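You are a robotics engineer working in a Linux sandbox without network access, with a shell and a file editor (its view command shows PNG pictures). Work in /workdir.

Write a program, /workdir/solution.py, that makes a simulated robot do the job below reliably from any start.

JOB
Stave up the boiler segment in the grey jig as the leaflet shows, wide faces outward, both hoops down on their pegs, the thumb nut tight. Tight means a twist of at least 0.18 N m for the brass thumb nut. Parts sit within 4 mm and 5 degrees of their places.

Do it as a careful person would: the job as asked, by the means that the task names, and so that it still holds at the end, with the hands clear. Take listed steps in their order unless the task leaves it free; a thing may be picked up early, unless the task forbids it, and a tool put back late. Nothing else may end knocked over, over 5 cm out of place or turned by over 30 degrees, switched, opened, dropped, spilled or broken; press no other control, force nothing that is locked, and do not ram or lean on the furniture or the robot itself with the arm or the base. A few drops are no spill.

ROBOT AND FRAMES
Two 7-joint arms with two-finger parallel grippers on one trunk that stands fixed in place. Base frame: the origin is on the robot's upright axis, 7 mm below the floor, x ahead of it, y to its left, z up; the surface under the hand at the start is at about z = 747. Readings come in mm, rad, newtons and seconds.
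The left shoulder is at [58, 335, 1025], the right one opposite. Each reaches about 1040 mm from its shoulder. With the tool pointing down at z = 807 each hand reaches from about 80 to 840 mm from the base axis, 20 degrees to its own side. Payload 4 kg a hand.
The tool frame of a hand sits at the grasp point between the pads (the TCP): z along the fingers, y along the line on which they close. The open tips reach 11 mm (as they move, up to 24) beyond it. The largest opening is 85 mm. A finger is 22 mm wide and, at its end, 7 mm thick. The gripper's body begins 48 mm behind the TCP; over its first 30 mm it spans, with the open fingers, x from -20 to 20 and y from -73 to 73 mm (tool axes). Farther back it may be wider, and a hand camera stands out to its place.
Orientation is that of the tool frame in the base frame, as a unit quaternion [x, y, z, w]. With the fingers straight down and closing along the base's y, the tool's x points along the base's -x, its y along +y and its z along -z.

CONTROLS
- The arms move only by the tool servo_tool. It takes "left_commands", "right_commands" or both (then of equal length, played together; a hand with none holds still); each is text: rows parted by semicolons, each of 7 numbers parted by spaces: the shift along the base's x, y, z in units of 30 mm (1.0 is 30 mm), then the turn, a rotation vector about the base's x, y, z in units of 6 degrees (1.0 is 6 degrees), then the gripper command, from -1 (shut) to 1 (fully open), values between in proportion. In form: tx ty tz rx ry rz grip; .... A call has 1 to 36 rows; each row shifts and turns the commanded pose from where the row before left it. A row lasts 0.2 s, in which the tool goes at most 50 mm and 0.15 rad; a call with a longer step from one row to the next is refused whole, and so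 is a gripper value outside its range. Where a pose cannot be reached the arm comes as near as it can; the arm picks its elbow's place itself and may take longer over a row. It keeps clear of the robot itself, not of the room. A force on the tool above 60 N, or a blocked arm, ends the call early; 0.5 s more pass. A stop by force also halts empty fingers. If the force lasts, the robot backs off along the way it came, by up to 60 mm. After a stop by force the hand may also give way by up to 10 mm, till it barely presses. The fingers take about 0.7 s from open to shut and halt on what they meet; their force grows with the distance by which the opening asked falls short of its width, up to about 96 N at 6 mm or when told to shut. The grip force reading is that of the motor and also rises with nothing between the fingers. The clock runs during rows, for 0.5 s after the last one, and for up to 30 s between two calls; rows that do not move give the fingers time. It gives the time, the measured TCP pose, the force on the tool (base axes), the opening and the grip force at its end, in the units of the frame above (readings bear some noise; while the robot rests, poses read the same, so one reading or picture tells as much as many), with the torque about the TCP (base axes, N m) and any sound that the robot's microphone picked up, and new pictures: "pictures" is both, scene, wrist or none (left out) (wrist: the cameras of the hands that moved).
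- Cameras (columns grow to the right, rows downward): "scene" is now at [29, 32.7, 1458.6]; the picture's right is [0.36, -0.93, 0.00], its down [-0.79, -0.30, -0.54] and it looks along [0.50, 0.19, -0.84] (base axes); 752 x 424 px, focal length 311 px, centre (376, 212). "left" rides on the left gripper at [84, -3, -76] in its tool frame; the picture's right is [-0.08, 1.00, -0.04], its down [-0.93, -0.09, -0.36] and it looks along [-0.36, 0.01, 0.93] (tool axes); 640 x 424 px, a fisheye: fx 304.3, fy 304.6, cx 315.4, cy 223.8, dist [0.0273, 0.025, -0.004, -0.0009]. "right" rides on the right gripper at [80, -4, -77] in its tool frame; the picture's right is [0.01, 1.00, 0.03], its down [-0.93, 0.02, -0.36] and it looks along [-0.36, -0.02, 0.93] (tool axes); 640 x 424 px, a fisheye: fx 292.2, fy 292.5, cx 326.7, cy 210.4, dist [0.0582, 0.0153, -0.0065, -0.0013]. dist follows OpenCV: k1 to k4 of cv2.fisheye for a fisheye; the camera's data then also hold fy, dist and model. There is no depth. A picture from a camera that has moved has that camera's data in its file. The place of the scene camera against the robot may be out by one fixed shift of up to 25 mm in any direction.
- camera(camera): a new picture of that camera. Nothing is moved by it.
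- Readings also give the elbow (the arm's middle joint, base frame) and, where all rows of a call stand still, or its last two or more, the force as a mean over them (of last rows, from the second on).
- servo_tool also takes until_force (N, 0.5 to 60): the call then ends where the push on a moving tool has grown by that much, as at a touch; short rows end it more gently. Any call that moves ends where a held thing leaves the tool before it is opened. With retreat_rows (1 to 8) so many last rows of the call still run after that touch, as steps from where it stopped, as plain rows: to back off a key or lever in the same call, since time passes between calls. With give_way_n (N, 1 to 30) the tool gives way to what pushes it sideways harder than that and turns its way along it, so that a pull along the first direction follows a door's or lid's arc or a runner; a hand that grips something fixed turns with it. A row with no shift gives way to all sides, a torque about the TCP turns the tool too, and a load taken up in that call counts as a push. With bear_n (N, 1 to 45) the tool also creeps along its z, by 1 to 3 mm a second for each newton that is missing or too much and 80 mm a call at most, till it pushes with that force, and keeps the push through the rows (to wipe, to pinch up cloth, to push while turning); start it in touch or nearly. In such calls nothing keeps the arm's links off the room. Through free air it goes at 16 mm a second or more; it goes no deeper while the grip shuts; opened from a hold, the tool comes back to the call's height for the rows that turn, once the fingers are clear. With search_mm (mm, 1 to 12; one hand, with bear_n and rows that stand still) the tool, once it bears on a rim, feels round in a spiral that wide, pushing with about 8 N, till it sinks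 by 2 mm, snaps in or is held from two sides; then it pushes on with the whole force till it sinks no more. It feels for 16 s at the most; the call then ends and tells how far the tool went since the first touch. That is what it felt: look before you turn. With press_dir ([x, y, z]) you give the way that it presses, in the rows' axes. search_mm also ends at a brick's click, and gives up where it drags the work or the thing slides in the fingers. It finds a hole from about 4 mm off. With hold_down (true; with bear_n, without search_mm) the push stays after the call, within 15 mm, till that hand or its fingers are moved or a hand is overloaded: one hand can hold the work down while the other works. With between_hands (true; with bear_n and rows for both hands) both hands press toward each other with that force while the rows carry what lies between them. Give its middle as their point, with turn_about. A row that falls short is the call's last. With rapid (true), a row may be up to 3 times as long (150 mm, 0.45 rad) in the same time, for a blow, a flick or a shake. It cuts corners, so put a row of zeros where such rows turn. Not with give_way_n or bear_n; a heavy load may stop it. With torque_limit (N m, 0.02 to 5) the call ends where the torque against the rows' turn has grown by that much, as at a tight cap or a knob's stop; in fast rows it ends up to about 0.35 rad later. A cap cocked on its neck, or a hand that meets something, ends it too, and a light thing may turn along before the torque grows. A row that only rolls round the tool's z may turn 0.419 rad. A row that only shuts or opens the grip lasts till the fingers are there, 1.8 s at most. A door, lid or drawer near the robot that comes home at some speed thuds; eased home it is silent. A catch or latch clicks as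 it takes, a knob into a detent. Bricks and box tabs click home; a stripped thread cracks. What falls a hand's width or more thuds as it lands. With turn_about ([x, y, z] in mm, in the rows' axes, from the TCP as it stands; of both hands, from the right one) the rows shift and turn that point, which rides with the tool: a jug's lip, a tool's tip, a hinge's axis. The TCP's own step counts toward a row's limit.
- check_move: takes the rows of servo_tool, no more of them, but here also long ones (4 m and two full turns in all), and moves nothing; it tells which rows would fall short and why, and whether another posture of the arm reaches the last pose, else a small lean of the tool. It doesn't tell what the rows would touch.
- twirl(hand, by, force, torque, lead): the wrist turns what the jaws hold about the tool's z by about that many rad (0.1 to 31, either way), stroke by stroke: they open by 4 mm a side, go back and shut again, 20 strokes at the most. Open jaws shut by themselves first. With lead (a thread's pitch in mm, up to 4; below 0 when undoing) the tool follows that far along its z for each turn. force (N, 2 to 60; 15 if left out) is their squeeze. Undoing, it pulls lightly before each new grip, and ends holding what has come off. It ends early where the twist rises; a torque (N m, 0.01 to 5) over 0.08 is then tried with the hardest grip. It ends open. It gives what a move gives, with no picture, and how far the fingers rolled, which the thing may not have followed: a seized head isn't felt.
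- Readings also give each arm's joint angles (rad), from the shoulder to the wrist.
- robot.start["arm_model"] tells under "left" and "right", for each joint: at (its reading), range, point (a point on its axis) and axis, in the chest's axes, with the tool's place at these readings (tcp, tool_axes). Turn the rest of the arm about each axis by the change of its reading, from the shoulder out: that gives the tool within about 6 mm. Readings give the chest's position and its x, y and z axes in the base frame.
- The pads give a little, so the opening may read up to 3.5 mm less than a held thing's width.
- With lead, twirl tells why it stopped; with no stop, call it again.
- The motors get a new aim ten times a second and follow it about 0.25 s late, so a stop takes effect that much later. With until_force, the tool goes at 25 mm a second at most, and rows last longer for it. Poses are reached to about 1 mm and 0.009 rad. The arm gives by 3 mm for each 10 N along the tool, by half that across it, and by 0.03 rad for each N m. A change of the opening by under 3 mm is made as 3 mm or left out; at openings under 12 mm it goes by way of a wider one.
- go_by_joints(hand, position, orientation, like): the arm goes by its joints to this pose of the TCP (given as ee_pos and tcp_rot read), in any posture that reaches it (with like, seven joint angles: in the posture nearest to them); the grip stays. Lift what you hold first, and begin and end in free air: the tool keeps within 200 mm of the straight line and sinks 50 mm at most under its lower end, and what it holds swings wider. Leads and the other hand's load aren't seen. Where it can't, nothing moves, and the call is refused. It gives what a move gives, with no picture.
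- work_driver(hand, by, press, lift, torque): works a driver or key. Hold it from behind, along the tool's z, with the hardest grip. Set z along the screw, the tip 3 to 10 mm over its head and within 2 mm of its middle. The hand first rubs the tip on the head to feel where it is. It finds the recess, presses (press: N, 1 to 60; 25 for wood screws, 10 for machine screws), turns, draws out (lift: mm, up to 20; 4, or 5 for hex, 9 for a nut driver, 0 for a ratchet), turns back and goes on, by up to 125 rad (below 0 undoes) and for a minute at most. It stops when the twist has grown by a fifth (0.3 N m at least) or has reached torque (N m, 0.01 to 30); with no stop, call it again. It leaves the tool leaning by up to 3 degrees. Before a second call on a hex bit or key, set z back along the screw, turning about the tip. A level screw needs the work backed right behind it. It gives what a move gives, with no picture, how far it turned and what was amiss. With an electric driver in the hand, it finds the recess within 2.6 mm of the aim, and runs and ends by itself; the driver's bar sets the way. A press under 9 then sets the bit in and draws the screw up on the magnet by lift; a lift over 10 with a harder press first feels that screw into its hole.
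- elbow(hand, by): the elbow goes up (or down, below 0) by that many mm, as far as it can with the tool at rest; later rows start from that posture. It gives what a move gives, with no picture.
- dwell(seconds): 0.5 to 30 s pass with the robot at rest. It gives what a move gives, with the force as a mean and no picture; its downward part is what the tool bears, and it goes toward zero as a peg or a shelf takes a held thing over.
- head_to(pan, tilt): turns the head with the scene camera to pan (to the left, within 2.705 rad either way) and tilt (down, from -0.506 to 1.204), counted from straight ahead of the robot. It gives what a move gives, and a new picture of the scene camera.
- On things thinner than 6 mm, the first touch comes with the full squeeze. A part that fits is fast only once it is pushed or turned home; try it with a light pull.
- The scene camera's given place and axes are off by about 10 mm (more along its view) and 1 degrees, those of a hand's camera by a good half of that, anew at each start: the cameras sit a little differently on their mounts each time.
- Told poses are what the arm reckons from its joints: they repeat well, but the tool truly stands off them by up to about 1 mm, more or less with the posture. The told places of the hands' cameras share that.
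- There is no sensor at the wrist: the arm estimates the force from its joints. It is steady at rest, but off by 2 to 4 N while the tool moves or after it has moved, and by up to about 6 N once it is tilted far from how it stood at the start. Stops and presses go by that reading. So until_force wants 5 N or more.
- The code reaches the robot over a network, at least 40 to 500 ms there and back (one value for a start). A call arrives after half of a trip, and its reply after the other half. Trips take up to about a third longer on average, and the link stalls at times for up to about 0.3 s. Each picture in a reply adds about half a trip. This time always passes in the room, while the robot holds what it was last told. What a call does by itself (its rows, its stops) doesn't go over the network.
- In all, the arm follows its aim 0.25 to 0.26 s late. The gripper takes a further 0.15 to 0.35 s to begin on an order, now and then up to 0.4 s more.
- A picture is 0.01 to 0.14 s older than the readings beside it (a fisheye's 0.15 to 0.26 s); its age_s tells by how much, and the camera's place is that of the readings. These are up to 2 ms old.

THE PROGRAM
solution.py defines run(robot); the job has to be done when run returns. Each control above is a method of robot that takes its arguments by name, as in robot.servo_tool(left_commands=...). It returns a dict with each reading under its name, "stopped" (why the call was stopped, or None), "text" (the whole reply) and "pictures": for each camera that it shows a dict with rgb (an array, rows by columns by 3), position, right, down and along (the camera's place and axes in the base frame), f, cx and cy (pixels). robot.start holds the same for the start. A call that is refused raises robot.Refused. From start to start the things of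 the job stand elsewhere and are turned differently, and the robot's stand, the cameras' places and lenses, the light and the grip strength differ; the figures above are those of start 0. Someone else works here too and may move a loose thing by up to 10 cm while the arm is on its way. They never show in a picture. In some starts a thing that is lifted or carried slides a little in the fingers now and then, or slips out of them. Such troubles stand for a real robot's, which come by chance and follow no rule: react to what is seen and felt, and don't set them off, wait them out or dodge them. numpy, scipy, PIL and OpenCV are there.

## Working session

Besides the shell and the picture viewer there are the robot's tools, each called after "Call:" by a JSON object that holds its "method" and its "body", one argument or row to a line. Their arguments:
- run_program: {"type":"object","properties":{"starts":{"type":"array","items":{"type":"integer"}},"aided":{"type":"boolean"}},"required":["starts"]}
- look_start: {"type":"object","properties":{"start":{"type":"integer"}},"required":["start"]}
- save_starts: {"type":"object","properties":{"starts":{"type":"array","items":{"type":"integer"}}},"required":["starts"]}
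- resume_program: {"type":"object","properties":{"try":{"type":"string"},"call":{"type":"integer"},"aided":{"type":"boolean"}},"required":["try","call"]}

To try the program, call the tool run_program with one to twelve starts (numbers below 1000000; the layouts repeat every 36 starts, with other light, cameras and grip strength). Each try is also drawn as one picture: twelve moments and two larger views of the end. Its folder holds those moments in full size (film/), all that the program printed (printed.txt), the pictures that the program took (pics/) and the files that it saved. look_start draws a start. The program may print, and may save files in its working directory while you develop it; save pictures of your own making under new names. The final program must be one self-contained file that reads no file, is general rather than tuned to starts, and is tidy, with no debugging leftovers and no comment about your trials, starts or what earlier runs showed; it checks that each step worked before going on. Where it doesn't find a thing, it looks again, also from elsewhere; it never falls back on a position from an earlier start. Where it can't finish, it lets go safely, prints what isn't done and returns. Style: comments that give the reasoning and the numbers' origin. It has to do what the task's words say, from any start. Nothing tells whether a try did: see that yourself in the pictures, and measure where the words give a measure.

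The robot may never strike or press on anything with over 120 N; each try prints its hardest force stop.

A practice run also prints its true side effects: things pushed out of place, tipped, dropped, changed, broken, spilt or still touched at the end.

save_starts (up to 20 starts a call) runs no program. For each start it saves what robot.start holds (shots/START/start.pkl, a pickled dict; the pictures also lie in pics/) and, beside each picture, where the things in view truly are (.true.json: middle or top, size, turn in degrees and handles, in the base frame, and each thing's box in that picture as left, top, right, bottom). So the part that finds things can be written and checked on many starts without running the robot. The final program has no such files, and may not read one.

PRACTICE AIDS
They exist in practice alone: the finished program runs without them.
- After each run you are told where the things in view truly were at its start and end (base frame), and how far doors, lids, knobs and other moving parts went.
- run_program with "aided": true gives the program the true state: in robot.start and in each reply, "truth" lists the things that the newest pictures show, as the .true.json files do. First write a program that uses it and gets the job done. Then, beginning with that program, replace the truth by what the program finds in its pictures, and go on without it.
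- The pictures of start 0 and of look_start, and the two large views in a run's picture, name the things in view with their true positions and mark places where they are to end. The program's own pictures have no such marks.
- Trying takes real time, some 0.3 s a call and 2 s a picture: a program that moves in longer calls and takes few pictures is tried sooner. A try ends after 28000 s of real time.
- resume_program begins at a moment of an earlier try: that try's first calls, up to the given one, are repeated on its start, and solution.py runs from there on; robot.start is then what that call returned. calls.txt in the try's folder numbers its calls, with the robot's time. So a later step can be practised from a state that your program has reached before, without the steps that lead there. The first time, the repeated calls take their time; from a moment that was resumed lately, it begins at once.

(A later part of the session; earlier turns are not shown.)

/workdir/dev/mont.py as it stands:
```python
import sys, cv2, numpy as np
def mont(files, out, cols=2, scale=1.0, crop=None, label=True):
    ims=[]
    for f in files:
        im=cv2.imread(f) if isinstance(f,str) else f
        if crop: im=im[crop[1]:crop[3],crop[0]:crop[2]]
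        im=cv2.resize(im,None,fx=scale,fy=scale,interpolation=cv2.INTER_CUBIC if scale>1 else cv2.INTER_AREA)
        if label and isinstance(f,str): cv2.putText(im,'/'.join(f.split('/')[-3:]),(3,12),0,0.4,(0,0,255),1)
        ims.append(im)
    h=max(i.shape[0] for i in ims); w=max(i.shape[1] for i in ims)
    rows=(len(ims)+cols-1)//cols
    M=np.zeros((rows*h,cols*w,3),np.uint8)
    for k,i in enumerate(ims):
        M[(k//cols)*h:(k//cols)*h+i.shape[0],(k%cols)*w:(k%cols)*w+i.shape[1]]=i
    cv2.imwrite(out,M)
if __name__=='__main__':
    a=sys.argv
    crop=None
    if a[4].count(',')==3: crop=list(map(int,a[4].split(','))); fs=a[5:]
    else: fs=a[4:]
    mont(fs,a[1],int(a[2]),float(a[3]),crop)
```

View /tmp/a.png

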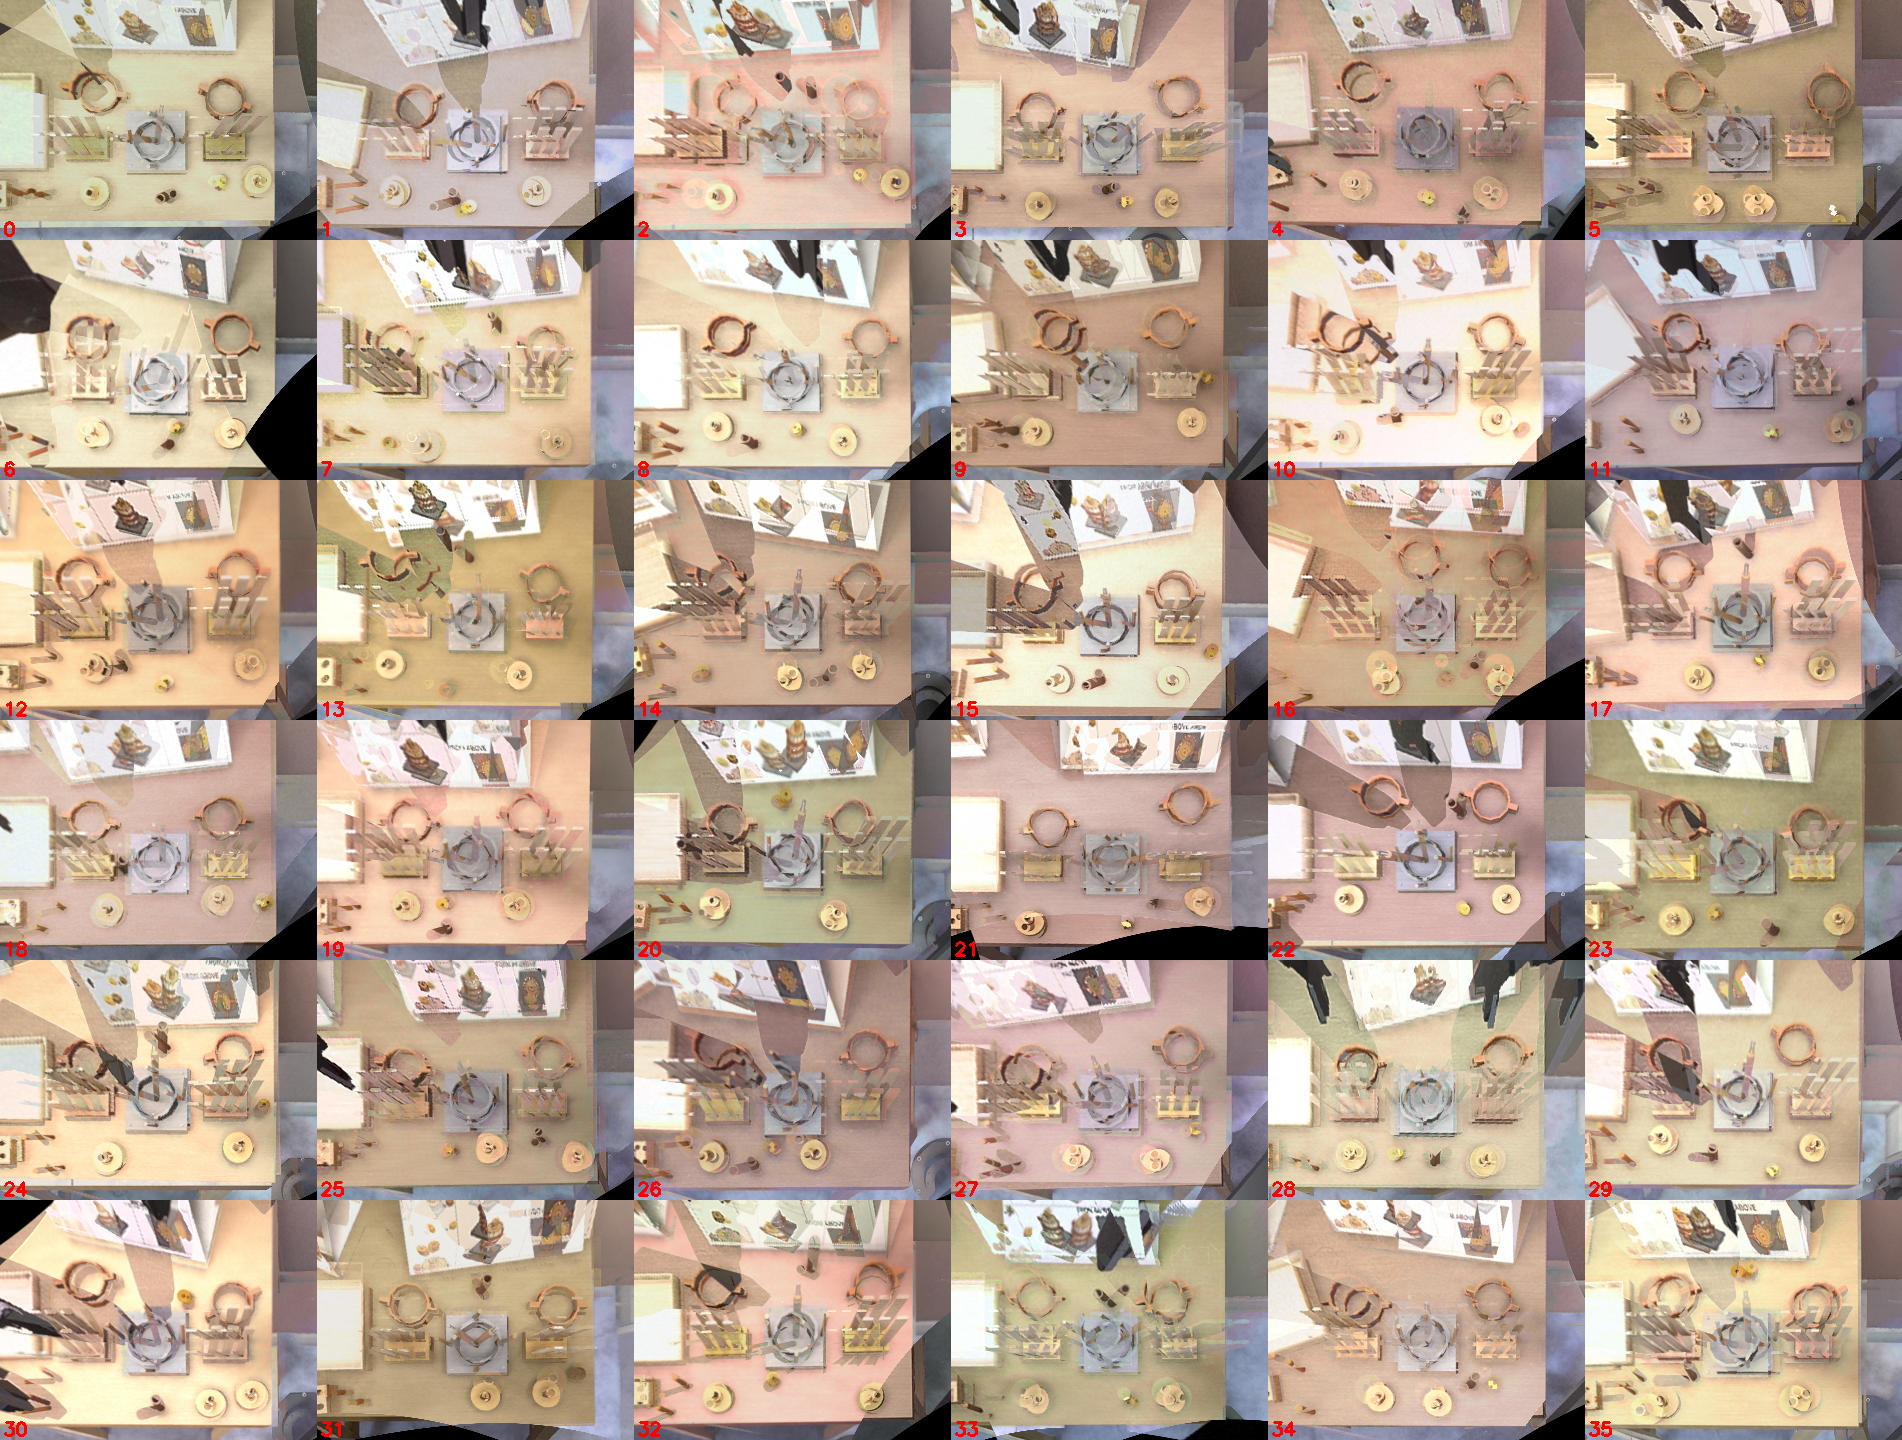

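```bash
cd /workdir && ls && ls dev runs && cat dev/lib.py dev/mv.py && cat dev/ef.py
```

```text
dev
pics
runs
shots
solution.py
start0
dev:
cal3.npy
cal3b.npy
calib_sift.py
ef.py
lib.py
m_all.py
m_jig.py
mont.py
mv.py
ortho.py

runs:
003_start3
004_start3
005_start3
006_start3
007_start3
008_start3
import numpy as np, cv2, pickle, json, glob
from scipy.spatial.transform import Rotation as Rot
class Cam:
    def __init__(s,p):
        s.p=np.array(p['position'],float); R=np.array([p['right'],p['down'],p['along']],float)
        u,_,vt=np.linalg.svd(R); s.R=u@vt
        s.fx=p['f']; s.fy=p.get('fy',p['f']); s.cx=p['cx']; s.cy=p['cy']
        s.k=np.array(p['dist']) if p.get('model')=='fisheye' else None
        s.rgb=p.get('rgb')
    def proj(s,P):
        P=np.asarray(P,float); q=(P-s.p)@s.R.T
        if s.k is None:
            return np.stack([s.cx+s.fx*q[...,0]/q[...,2],s.cy+s.fy*q[...,1]/q[...,2]],-1)
        r=np.hypot(q[...,0],q[...,1])+1e-12; t=np.arctan2(r,q[...,2]); t2=t*t
        d=t*(1+t2*(s.k[0]+t2*(s.k[1]+t2*(s.k[2]+t2*s.k[3]))))/r
        return np.stack([s.cx+s.fx*d*q[...,0],s.cy+s.fy*d*q[...,1]],-1)
    def ray(s,uv):
        uv=np.asarray(uv,float); x=(uv[...,0]-s.cx)/s.fx; y=(uv[...,1]-s.cy)/s.fy
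        if s.k is None: q=np.stack([x,y,np.ones_like(x)],-1)
        else:
            d=np.hypot(x,y)+1e-12; t=d.copy()
            for _ in range(12):
                t2=t*t; t=t-(t*(1+t2*(s.k[0]+t2*(s.k[1]+t2*(s.k[2]+t2*s.k[3]))))-d)/(1+t2*(3*s.k[0]+t2*(5*s.k[1]+t2*(7*s.k[2]+t2*9*s.k[3]))))
            q=np.stack([np.sin(t)*x/d,np.sin(t)*y/d,np.cos(t)],-1)
        q=q/np.linalg.norm(q,axis=-1,keepdims=True)
        return q@s.R
    def atz(s,uv,z):
        d=s.ray(uv); return s.p+d*((z-s.p[2])/d[...,2])[...,None]
def loadcam(png):
    p=json.load(open(png[:-4]+'.json')); p['rgb']=cv2.imread(png)[...,::-1].copy(); return Cam(p)
def tri(cams,uvs):
    A=np.zeros((3,3));b=np.zeros(3)
    for c,uv in zip(cams,uvs):
        d=c.ray(uv); M=np.eye(3)-np.outer(d,d); A+=M; b+=M@c.p
    return np.linalg.solve(A,b)
def truth(s):
    th={}
    for f in glob.glob(f'/workdir/shots/{s}/pics/*.true.json'):
        for t in json.load(open(f))['things']:
            th[(t['name'],tuple(t['centre']))]=t
    return list(th.values())
import numpy as np, cv2, pickle
from scipy.spatial.transform import Rotation as Rot
np.set_printoptions(suppress=True,linewidth=200)
def log(*a):
    with open('log.txt','a') as f: print(*a,file=f)
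KNOWN=('time_s','left_','right_','chest','head pan','left joints allow','right joints allow')
class Arm:
    def __init__(s,robot,name):
        s.robot=robot; s.name=name; s.r=robot.start; s.sync()
        s.g=min(1,s.r[name+'_gripper_width']/42.5-1)
        if s.r[name+'_finger_force']>15: s.g=-1
    @property
    def pos(s): return np.array(s.r[s.name+'_ee_pos'])
    @property
    def rot(s): return Rot.from_quat(s.r[s.name+'_tcp_rot'])
    def rows(s,p,R=None,g=None,v=45,w=0.14,hold=0):
        p=s.p if p is None else np.array(p,float); R=s.R if R is None else R
        if g is not None: s.g=float(np.clip(g/42.5-1,-1,1))
        d=p-s.p; rv=(R*s.R.inv()).as_rotvec()
        n=int(max(1,np.ceil(np.linalg.norm(d)/v),np.ceil(np.linalg.norm(rv)/w)))
        row=' '.join('%.5f'%x for x in [*(d/n/30),*(np.degrees(rv)/n/6),s.g])
        s.p=p; s.R=R; s.d=d/(np.linalg.norm(d)+1e-9)
        return [row]*n+['0 0 0 0 0 0 %.5f'%s.g]*hold
    def go(s,p=None,R=None,g=None,v=45,w=0.14,hold=0,tag=None,**k):
        rows=s.rows(p,R,g,v,w,hold)
        pics=k.pop('pictures',None)
        for i in range(0,len(rows),36):
            kk=dict(k)
            if pics and i+36>=len(rows): kk['pictures']=pics
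            s.r=s.robot.servo_tool(**{s.name+'_commands':';'.join(rows[i:i+36])},**kk)
            if s.r['stopped']: break
        bad=s.r['stopped'] or 'out of reach' in s.r['text']
        if tag or bad: s.rep(tag)
        if bad and 'on the row' in s.r['text']: s.p=s.p+s.d*((s.pos-s.p)@s.d)
        elif bad: s.sync()
        if 'out of reach' in s.r['text']: raise SystemError('reach')
        return s.r
    def rep(s,tag=''):
        r=s.r; n=s.name
        ex=[l.split('; the commanded')[0].replace('the force on the tool changed by as much as was asked','touch') for l in r['text'].split('\n') if not l.startswith(KNOWN)]
        log(tag,n[0],r['time_s'],r[n+'_ee_pos'],'e',(s.pos-s.p).round(1),np.degrees((s.rot*s.R.inv()).as_rotvec()).round(1),'F',r[n+'_contact_force'],'w',r[n+'_gripper_width'],r[n+'_finger_force'],*ex)
    def sync(s): s.p=s.pos; s.R=s.rot
def down(yaw,pitch=0):
    return Rot.from_euler('z',yaw,degrees=True)*Rot.from_euler('y',-pitch,degrees=True)*Rot.from_quat([0,1,0,0])
def look(arm,target,dist,yaw,pitch,**k):
    R=down(yaw,pitch); d=R.apply([-0.45,0,0.89])
    c=np.array(target)-d*dist
    return arm.go(c-R.apply([82,-3,-76]),R,hold=2,pictures='wrist',**k)
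Z=np.array([0,0,1.])
def U(a): return np.array([np.cos(np.radians(a)),np.sin(np.radians(a)),0])
def snap(robot,cam,name):
    p=robot.camera(camera=cam)['pictures'][cam]; cv2.imwrite(name+'.png',p['rgb'][::-1,::-1,::-1])
from calib_sift import *
class Solid:
    """upright prism / tube"""
    def __init__(s,z0,z1,outer=None,inner=0,sides=0,at=(0,0),corners=None,n=48,edges='tbvTB',turn=0):
        s.z0,s.z1,s.outer,s.inner,s.at,s.n,s.which=z0,z1,outer,inner,np.array(at,float),n,edges
        s.c=None
        if sides:
            a=(np.arange(sides)+.5)*2*np.pi/sides+turn; corners=np.c_[np.cos(a),np.sin(a)]*outer/np.cos(np.pi/sides)
        if corners is not None:
            s.c=np.array(corners,float); d=np.roll(s.c,-1,0)-s.c; nn=np.c_[d[:,1],-d[:,0]]; s.planes=nn/(nn*s.c).sum(1)[:,None]
        s.k=inner/outer if inner else 0
    def inside(s,P,m=0.15):
        q=P[...,:2]-s.at
        if s.c is None: g=np.hypot(q[...,0],q[...,1]); ok=(g<s.outer-m)&((g>s.inner+m)|(s.k==0))
        else:
            g=q@s.planes.T; w=m*np.linalg.norm(s.planes,axis=1); ok=((g+w).max(-1)<1)&(((g-w).max(-1)>s.k)|(s.k==0))
        return ok&(P[...,2]>s.z0-m)&(P[...,2]<s.z1-m)
    def edges(s,eye):
        if s.c is None:
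            a=np.arange(s.n)*2*np.pi/s.n; rim=np.c_[np.cos(a),np.sin(a)]*s.outer; tan=np.c_[-np.sin(a),np.cos(a)]
            e=eye[:2]-s.at; a=np.arctan2(e[1],e[0])+np.array([1,-1])*np.arccos(min(1,s.outer/np.hypot(*e))); up=np.c_[np.cos(a),np.sin(a)]*s.outer
        else:
            m=s.n//len(s.c); d=np.roll(s.c,-1,0)-s.c; f=(np.arange(m)+1)/(m+1)
            rim=(s.c[:,None]+d[:,None]*f[:,None]).reshape(-1,2); tan=np.repeat(d/np.linalg.norm(d,axis=1)[:,None],m,0)
            e=eye[:2]-s.at; v=s.c-e; a=np.arctan2(v[:,0]*e[1]-v[:,1]*e[0],-(v@e)); up=s.c[[a.argmin(),a.argmax()]]
        P=[];T=[]
        for ch,k,z in (('t',1,s.z1),('b',1,s.z0),('T',s.k,s.z1),('B',s.k,s.z0)):
            if ch in s.which and k: P.append(np.c_[rim*k+s.at,np.full(len(rim),z)]); T.append(np.c_[tan,np.zeros(len(rim))])
        if 'v' in s.which:
            for u in up:
                z=np.linspace(s.z0,s.z1,12)[1:-1]; P.append(np.c_[np.tile(u+s.at,(10,1)),z]); T.append(np.tile([0,0,1.],(10,1)))
        return np.vstack(P),np.vstack(T)
def medges(sol,eye):
    E=[s.edges(eye) for s in sol if s.which]; return np.vstack([e[0] for e in E]),np.vstack([e[1] for e in E])
STEP=np.r_[np.arange(0.7,8,0.7),np.arange(8,160,2.5)]
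def visible(sol,P,eye):
    d=eye-P; d/=np.linalg.norm(d,axis=1)[:,None]; Q=P[:,None]+d[:,None]*STEP[:,None]
    h=np.zeros(len(P),bool)
    for s in sol: h|=s.inside(Q).any(1)
    return ~h
def search(c,uv,n,R):
    if not hasattr(c,'im'): c.im=cv2.GaussianBlur(c.rgb.astype(np.float32),(0,0),0.5)
    s=np.arange(-R-1,R+1.01,0.5); t=np.c_[-n[:,1],n[:,0]]; pr=0
    for o in (-1.5,-.5,.5,1.5):
        q=(uv[:,None]+n[:,None]*s[:,None]+t[:,None]*o).astype(np.float32); pr=pr+cv2.remap(c.im,q[...,0],q[...,1],cv2.INTER_CUBIC)/4
    g=np.linalg.norm(pr[:,2:]-pr[:,:-2],axis=2); s=s[1:-1]
    pk=(g[:,1:-1]>g[:,:-2])&(g[:,1:-1]>=g[:,2:])
    sc=np.where(pk,g[:,1:-1]*np.exp(-(s[1:-1]/R)**2),0); i=sc.argmax(1)+1; r=np.arange(len(uv))
    a,b,cc=g[r,i-1],g[r,i],g[r,i+1]; off=s[i]+0.25*(a-cc)/np.minimum(a-2*b+cc,-1e-6)
    st=np.where(sc.max(1)>0,b,0)
    return np.where(st>0,off,0),st
def fit(build,x0,prior,cams,camf,Rs=(8,5,3,2,2),draw=None,maxv=285):
    """build(x)->(solids,R,t); camf(x,i)->cam"""
    x=np.array(x0,float); x0=x.copy(); prior=np.array(prior,float)
    def pts(x,i,m=None):
        sol,R,t=m or build(x); c=camf(x,i); eye=(c.p-t)@R; P,T=medges(sol,eye); return sol,eye,P,T,R,t,c
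    for Rr in Rs:
        obs=[]
        for i in range(len(cams)):
            sol,eye,P,T,R,t,c=pts(x,i); uv=c.proj(P@R.T+t); d=c.proj((P+T*.1)@R.T+t)-uv; L=np.linalg.norm(d,axis=1); d/=L[:,None]; n=np.c_[-d[:,1],d[:,0]]
            ok=visible(sol,P,eye)&(uv[:,1]>5)&(uv[:,1]<maxv)&(np.hypot(uv[:,0]-c.cx,uv[:,1]-c.cy)<300)&(L>0.02)
            idx=np.flatnonzero(ok)
            if len(idx)==0: idx=np.array([0])
            off,st=search(cams[i],uv[idx],n[idx],Rr)
            obs.append((idx,uv[idx]+n[idx]*off[:,None],n[idx],np.clip((st-4)/12,0,1)))
        def res(x):
            m=build(x); out=[]
            for i,(idx,q,n,w) in enumerate(obs):
                sol,eye,P,T,R,t,c=pts(x,i,m); out.append(((c.proj(P[idx]@R.T+t)-q)*n).sum(1))
            return np.concatenate(out)
        w0=np.concatenate([o[3] for o in obs]); r=res(x); J=np.stack([(res(x+np.eye(len(x))[k]*prior[k]*1e-3)-r)/1e-3 for k in range(len(x))],1)
        d=np.zeros(len(x))
        for it in range(8):
            w=w0/(1+((r+J@d)/(Rr*(0.2+0.5*0.5**it)))**2); H=(J.T*w)@J+np.eye(len(x)); d=-np.linalg.solve(H,(J.T*w)@r+(x-x0)/prior)
        x=x+d*prior
    r=res(x); sd=np.sqrt(np.diag(np.linalg.inv(H)))*prior
    if draw is not None:
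        for i,(idx,q,n,w) in enumerate(obs):
            sol,eye,P,T,R,t,c=pts(x,i); uv=c.proj(P[idx]@R.T+t); lo=np.maximum(uv.min(0)-10,0).astype(int); hi=(uv.max(0)+10).astype(int); k=600/max(hi-lo)
            im=cv2.resize(cams[i].rgb[lo[1]:hi[1],lo[0]:hi[0],::-1],None,fx=k,fy=k,interpolation=cv2.INTER_CUBIC); e=abs(((uv-q)*n).sum(1))
            for p,ee,ww in zip((uv-lo+.5)*k-.5,e,w): cv2.circle(im,tuple(np.round(p).astype(int)),1,(255,0,0) if ww<.3 else (0,255,0) if ee<.6 else (0,0,255),-1)
            draw.append(im)
    return x,sd,np.median(abs(r[w0>.5]))
def Rz(a): return Rot.from_euler('z',a,degrees=True).as_matrix()
```

```bash
cd /workdir && cat solution.py && cat dev/m_jig.py dev/ortho.py dev/calib_sift.py | head -220
```

```text
import numpy as np, cv2, pickle
from scipy.spatial.transform import Rotation as Rot
np.set_printoptions(suppress=True,linewidth=200)
def log(*a):
    with open('log.txt','a') as f: print(*a,file=f)
KNOWN=('time_s','left_','right_','chest','head pan','left joints allow','right joints allow')
class Arm:
    def __init__(s,robot,name):
        s.robot=robot; s.name=name; s.r=robot.start; s.sync()
        s.g=min(1,s.r[name+'_gripper_width']/42.5-1)
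        if s.r[name+'_finger_force']>15: s.g=-1
    @property
    def pos(s): return np.array(s.r[s.name+'_ee_pos'])
    @property
    def rot(s): return Rot.from_quat(s.r[s.name+'_tcp_rot'])
    def rows(s,p,R=None,g=None,v=45,w=0.14,hold=0):
        p=s.p if p is None else np.array(p,float); R=s.R if R is None else R
        if g is not None: s.g=float(np.clip(g/42.5-1,-1,1))
        d=p-s.p; rv=(R*s.R.inv()).as_rotvec()
        n=int(max(1,np.ceil(np.linalg.norm(d)/v),np.ceil(np.linalg.norm(rv)/w)))
        row=' '.join('%.5f'%x for x in [*(d/n/30),*(np.degrees(rv)/n/6),s.g])
        s.p=p; s.R=R; s.d=d/(np.linalg.norm(d)+1e-9)
        return [row]*n+['0 0 0 0 0 0 %.5f'%s.g]*hold
    def go(s,p=None,R=None,g=None,v=45,w=0.14,hold=0,tag=None,**k):
        rows=s.rows(p,R,g,v,w,hold)
        pics=k.pop('pictures',None)
        for i in range(0,len(rows),36):
            kk=dict(k)
            if pics and i+36>=len(rows): kk['pictures']=pics
            s.r=s.robot.servo_tool(**{s.name+'_commands':';'.join(rows[i:i+36])},**kk)
            if s.r['stopped']: break
        bad=s.r['stopped'] or 'out of reach' in s.r['text']
        if tag or bad: s.rep(tag)
        if bad and 'on the row' in s.r['text']: s.p=s.p+s.d*((s.pos-s.p)@s.d)
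        elif bad: s.sync()
        if 'out of reach' in s.r['text']: raise SystemError('reach')
        return s.r
    def rep(s,tag=''):
        r=s.r; n=s.name
        ex=[l.split('; the commanded')[0].replace('the force on the tool changed by as much as was asked','touch') for l in r['text'].split('\n') if not l.startswith(KNOWN)]
        log(tag,n[0],r['time_s'],r[n+'_ee_pos'],'e',(s.pos-s.p).round(1),np.degrees((s.rot*s.R.inv()).as_rotvec()).round(1),'F',r[n+'_contact_force'],'w',r[n+'_gripper_width'],r[n+'_finger_force'],*ex)
    def sync(s): s.p=s.pos; s.R=s.rot
def down(yaw,pitch=0):
    return Rot.from_euler('z',yaw,degrees=True)*Rot.from_euler('y',-pitch,degrees=True)*Rot.from_quat([0,1,0,0])
def look(arm,target,dist,yaw,pitch,**k):
    R=down(yaw,pitch); d=R.apply([-0.45,0,0.89])
    c=np.array(target)-d*dist
    return arm.go(c-R.apply([82,-3,-76]),R,hold=2,pictures='wrist',**k)
Z=np.array([0,0,1.])
def U(a): return np.array([np.cos(np.radians(a)),np.sin(np.radians(a)),0])
def snap(robot,cam,name):
    p=robot.camera(camera=cam)['pictures'][cam]; cv2.imwrite(name+'.png',p['rgb'][::-1,::-1,::-1])
def run(robot):
    L=Arm(robot,'left'); Rr=Arm(robot,'right')
    T=741.4; J=np.array([505.5,-6.35,754]); Y=-93.78
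    L.go([450,300,1000],down(90))
    off=(87-16+23.3)*Z; p=np.array([504,-219,T+3.9])
    Rr.go(p+185*Z,down(Y),g=18); Rr.go(p+off,v=15,hold=1); Rr.go(g=0,tag='grip')
    Rr.go(p+off+115*Z,v=25,hold=1,pictures='wrist')
    a=Y+90+30*11; R=down(a-270); q=J+U(a)*40.2+[1,0,0]
    Rr.go(q+U(a)*5+off+105*Z,R); Rr.go(q+U(a)*5+off+21*Z,v=20); Rr.go(q+off+20*Z,v=2,tag='in'); snap(robot,'right','s7')
    Rr.go(q+off-3*Z,v=2,until_force=10,tag='down')
    Rr.go(g=13); Rr.go(Rr.p+90*Z,v=20); Rr.go([350,-400,1050],down(-120))
    L.go([500,0,950],down(90),g=60)
    L.go(J+U(90)*75+150*Z,hold=2); snap(robot,'left','s0')
    F=np.array([346,-142.3,T]); off=(11.6+1.5+22.7)*Z; R=down(90)
    L.go(F+200*Z,R,g=45); L.go(F+off+10*Z,v=20); L.go(F+off,v=5,until_force=8,tag='at former'); L.go(g=0,tag='grip')
    L.go(F+off+150*Z); L.go(J+off+130*Z,tag='over',hold=2); snap(robot,'left','s1')
    L.go(J+off+100*Z,v=5,until_force=6,tag='stud')
    L.go(J+off+73*Z,v=2,until_force=10,tag='post'); snap(robot,'left','s2')
    L.go(g=42); L.go(L.p+60*Z); L.go(J+U(90)*75+150*Z,hold=2); snap(robot,'left','s3')
    H=np.array([601.6,178.6,T]); hy=-85.84; off=(1.5+23.3)*Z
    p=H+U(hy)*64+off
    L.go(p+170*Z,down(hy+180),g=32); L.go(p+10*Z,v=20); L.go(p,v=5,until_force=8,tag='at hoop'); L.go(g=0,tag='grip'); L.go(p+150*Z,v=25,hold=2); snap(robot,'left','s4')
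    a=Y-90; q=J+U(a)*64+off
    L.go(q+130*Z,down(a+180)); L.go(q+95*Z,v=10,hold=1,tag='over'); snap(robot,'left','s5')
    L.go(q+25*Z,v=3,until_force=10,tag='hoop'); snap(robot,'left','s6')
from ef import *
from mont import mont
x=np.load('cal3.npy'); L=lambda n:loadcam(f'../runs/004_start3/pics/{n:03d}_left.png')
cams=[L(n) for n in (6,8,9,10,12,13,14,16,17,19,20,22,23,42,44)]+[loadcam(f) for f in sorted(glob.glob('../runs/003_start3/pics/*_left.png'))[-4:]]
D=dict(x=505.7,y=-6.5,z=753,yaw=-94,half=77.5,th=12,rout=53.5,rch=45.5,rin=44,rh=16,ch=2,pr=7,ph=99,sr=3.9,sh=117,pegR=64,pegR2=64,pegr=4.8,short=27,tall=54)
N=len(D)
def build(x):
    d=type('o',(),dict(zip(D,x)))
    sol=[Solid(-d.th,0,d.half,sides=4,n=96),Solid(0,d.rh,d.rout,d.rch,12,edges='tbT'),Solid(0,d.rh-d.ch,d.rout,d.rin,12,edges='TB'),Solid(0,d.ph,d.pr,n=16),Solid(d.ph,d.sh,d.sr,n=12,edges='tv')]
    for at,h in (((d.pegR,0),d.tall),((-d.pegR,0),d.tall),((0,d.pegR2),d.short),((0,-d.pegR2),d.short)): sol.append(Solid(0,h,d.pegr,at=at,n=12))
    return sol,Rz(d.yaw),x[:3]
def camf(x,i): return corr(corr(cams[i],x[N:N+6]),np.r_[x[N+6+3*i:N+9+3*i]@cams[i].R.T,0,0,0])
dr=[]
xx,sd,m=fit(build,np.r_[list(D.values()),x[:6],np.zeros(3*len(cams))],[10]*N+[10]*3+[15]*3+[.5]*3*len(cams),cams,camf,(4,3,3,2,1.5,1.5),dr)
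print({k:(round(float(a),2),round(float(b),2)) for k,a,b in zip(D,xx,sd)},xx[N:N+6].round(2),m); print(xx[N+6:].reshape(-1,3).round(1).tolist())
np.save('cal3b.npy',xx[N:N+6])
mont([dr[i] for i in (1,7,11,13,14,18)],'/tmp/a.png',3)
from calib_sift import *
def ortho(c,ctr,half,z,res=0.25,yaw=0):
    g=np.arange(-half,half+1e-6,res); U,V=np.meshgrid(g,-g); a=np.radians(yaw)
    P=np.stack([ctr[0]+U*np.cos(a)-V*np.sin(a),ctr[1]+U*np.sin(a)+V*np.cos(a),np.full_like(U,z)],-1)
    uv=c.proj(P).astype(np.float32)
    return cv2.remap(c.rgb[...,::-1].copy(),uv[...,0],uv[...,1],cv2.INTER_CUBIC)
from lib import *
from scipy.optimize import least_squares
import copy,sys
def corr(c,x):
    d=copy.copy(c); d.p=c.p+x[:3]@c.R; d.R=Rot.from_rotvec(x[3:6]/1000).as_matrix()@c.R; return d
def calib(fs):
    cams=[loadcam(f) for f in fs]
    sift=cv2.SIFT_create(1500,contrastThreshold=0.02)
    K=[]
    for c in cams:
        g=cv2.cvtColor(c.rgb,cv2.COLOR_RGB2GRAY); m=np.zeros_like(g); cv2.circle(m,(int(c.cx),int(c.cy)),300,255,-1); m[280:]=0
        k,d=sift.detectAndCompute(g,m); K.append((np.array([p.pt for p in k])-0.25,d))
    bf=cv2.BFMatcher(); M=[]
    def res(x,M):
        cc=[corr(c,x) for c in cams]; out=[]
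        for i,j,a,b in M:
            da=cc[i].ray(a+x[6:8]); db=cc[j].ray(b+x[6:8]); t=cc[j].p-cc[i].p; t/=np.linalg.norm(t)
            na=np.cross(t,da); nb=np.cross(t,db)
            out.append(300*(na*db).sum(1)/np.sqrt((na**2).sum(1)+(nb**2).sum(1)))
        return out
    for i in range(len(cams)):
        for j in range(i):
            if np.linalg.norm(cams[i].p-cams[j].p)<20: continue
            m=[a for a,b in bf.knnMatch(K[i][1],K[j][1],k=2) if a.distance<0.7*b.distance]
            if len(m)<8: continue
            a=K[i][0][[q.queryIdx for q in m]]; b=K[j][0][[q.trainIdx for q in m]]
            ok=abs(res(np.zeros(8),[(i,j,a,b)])[0])<15
            if ok.sum()>=8: M.append((i,j,a[ok],b[ok]))
    x=np.zeros(8)
    for fsn in (3,0.5):
        x=least_squares(lambda x:np.concatenate(res(x,M)+[x[6:]*3]),x,loss='cauchy',f_scale=fsn).x
    r=np.concatenate(res(x,M)); print(len(M),len(r),x.round(2),np.median(abs(r)),np.median(abs(np.concatenate(res(x*0,M)))))
    return x
if __name__=='__main__':
    fs=sorted(glob.glob('../runs/004_start3/pics/*_left.png'))[:-5]+sorted(glob.glob('../runs/003_start3/pics/*_left.png'))[-4:]
    x=calib(fs); np.save('cal3.npy',x)
```

View /workdir/start0/pics/000_scene.png

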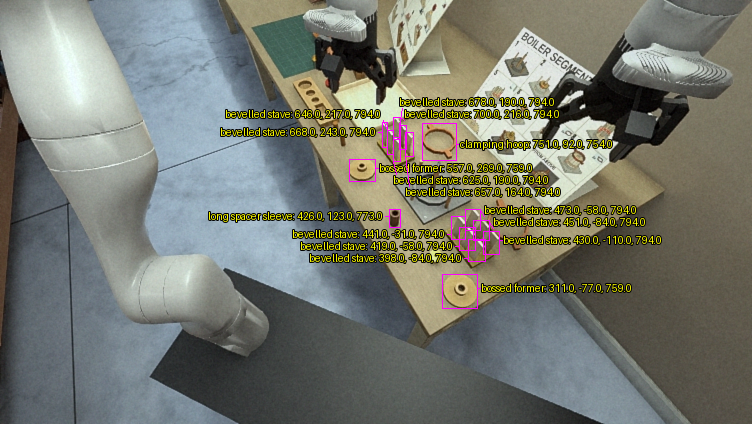

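```bash
cd /workdir && ls runs/004_start3 runs/004_start3/pics | head -120; ls runs/003_start3/pics runs/008_start3; python3 dev/mont.py /tmp/a.png 3 0.8 shots/{0,7,18,25,28,33}/pics/000_left.png shots/{0,7,18,25,28,33}/pics/000_right.png
```

```text
runs/004_start3:
calls.txt
film
film.png
pics
printed.txt
solution.py

runs/004_start3/pics:
000_left.json
000_left.png
000_right.json
000_right.png
000_scene.json
000_scene.png
002_left.json
002_left.png
003_left.json
003_left.png
006_left.json
006_left.png
008_left.json
008_left.png
009_left.json
009_left.png
010_left.json
010_left.png
012_left.json
012_left.png
013_left.json
013_left.png
014_left.json
014_left.png
016_left.json
016_left.png
017_left.json
017_left.png
019_left.json
019_left.png
020_left.json
020_left.png
022_left.json
022_left.png
023_left.json
023_left.png
026_left.json
026_left.png
027_left.json
027_left.png
029_left.json
029_left.png
030_left.json
030_left.png
031_left.json
031_left.png
033_left.json
033_left.png
035_left.json
035_left.png
037_left.json
037_left.png
038_left.json
038_left.png
041_left.json
041_left.png
042_left.json
042_left.png
044_left.json
044_left.png
084_left.json
084_left.png
085_left.json
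085_left.png
086_left.json
086_left.png
087_left.json
087_left.png
089_left.json
089_left.png
090_left.json
090_left.png
runs/003_start3/pics:
000_left.json
000_left.png
000_right.json
000_right.png
000_scene.json
000_scene.png
002_left.json
002_left.png
003_left.json
003_left.png
005_left.json
005_left.png
006_left.json
006_left.png
007_left.json
007_left.png
009_left.json
009_left.png
010_left.json
010_left.png
011_left.json
011_left.png
013_left.json
013_left.png
014_left.json
014_left.png
017_left.json
017_left.png
018_left.json
018_left.png
020_left.json
020_left.png
021_left.json
021_left.png

runs/008_start3:
calls.txt
film
film.png
log.txt
pics
printed.txt
s0.png
s1.png
s2.png
s3.png
s4.png
s5.png
s6.png
s7.png
solution.py
```

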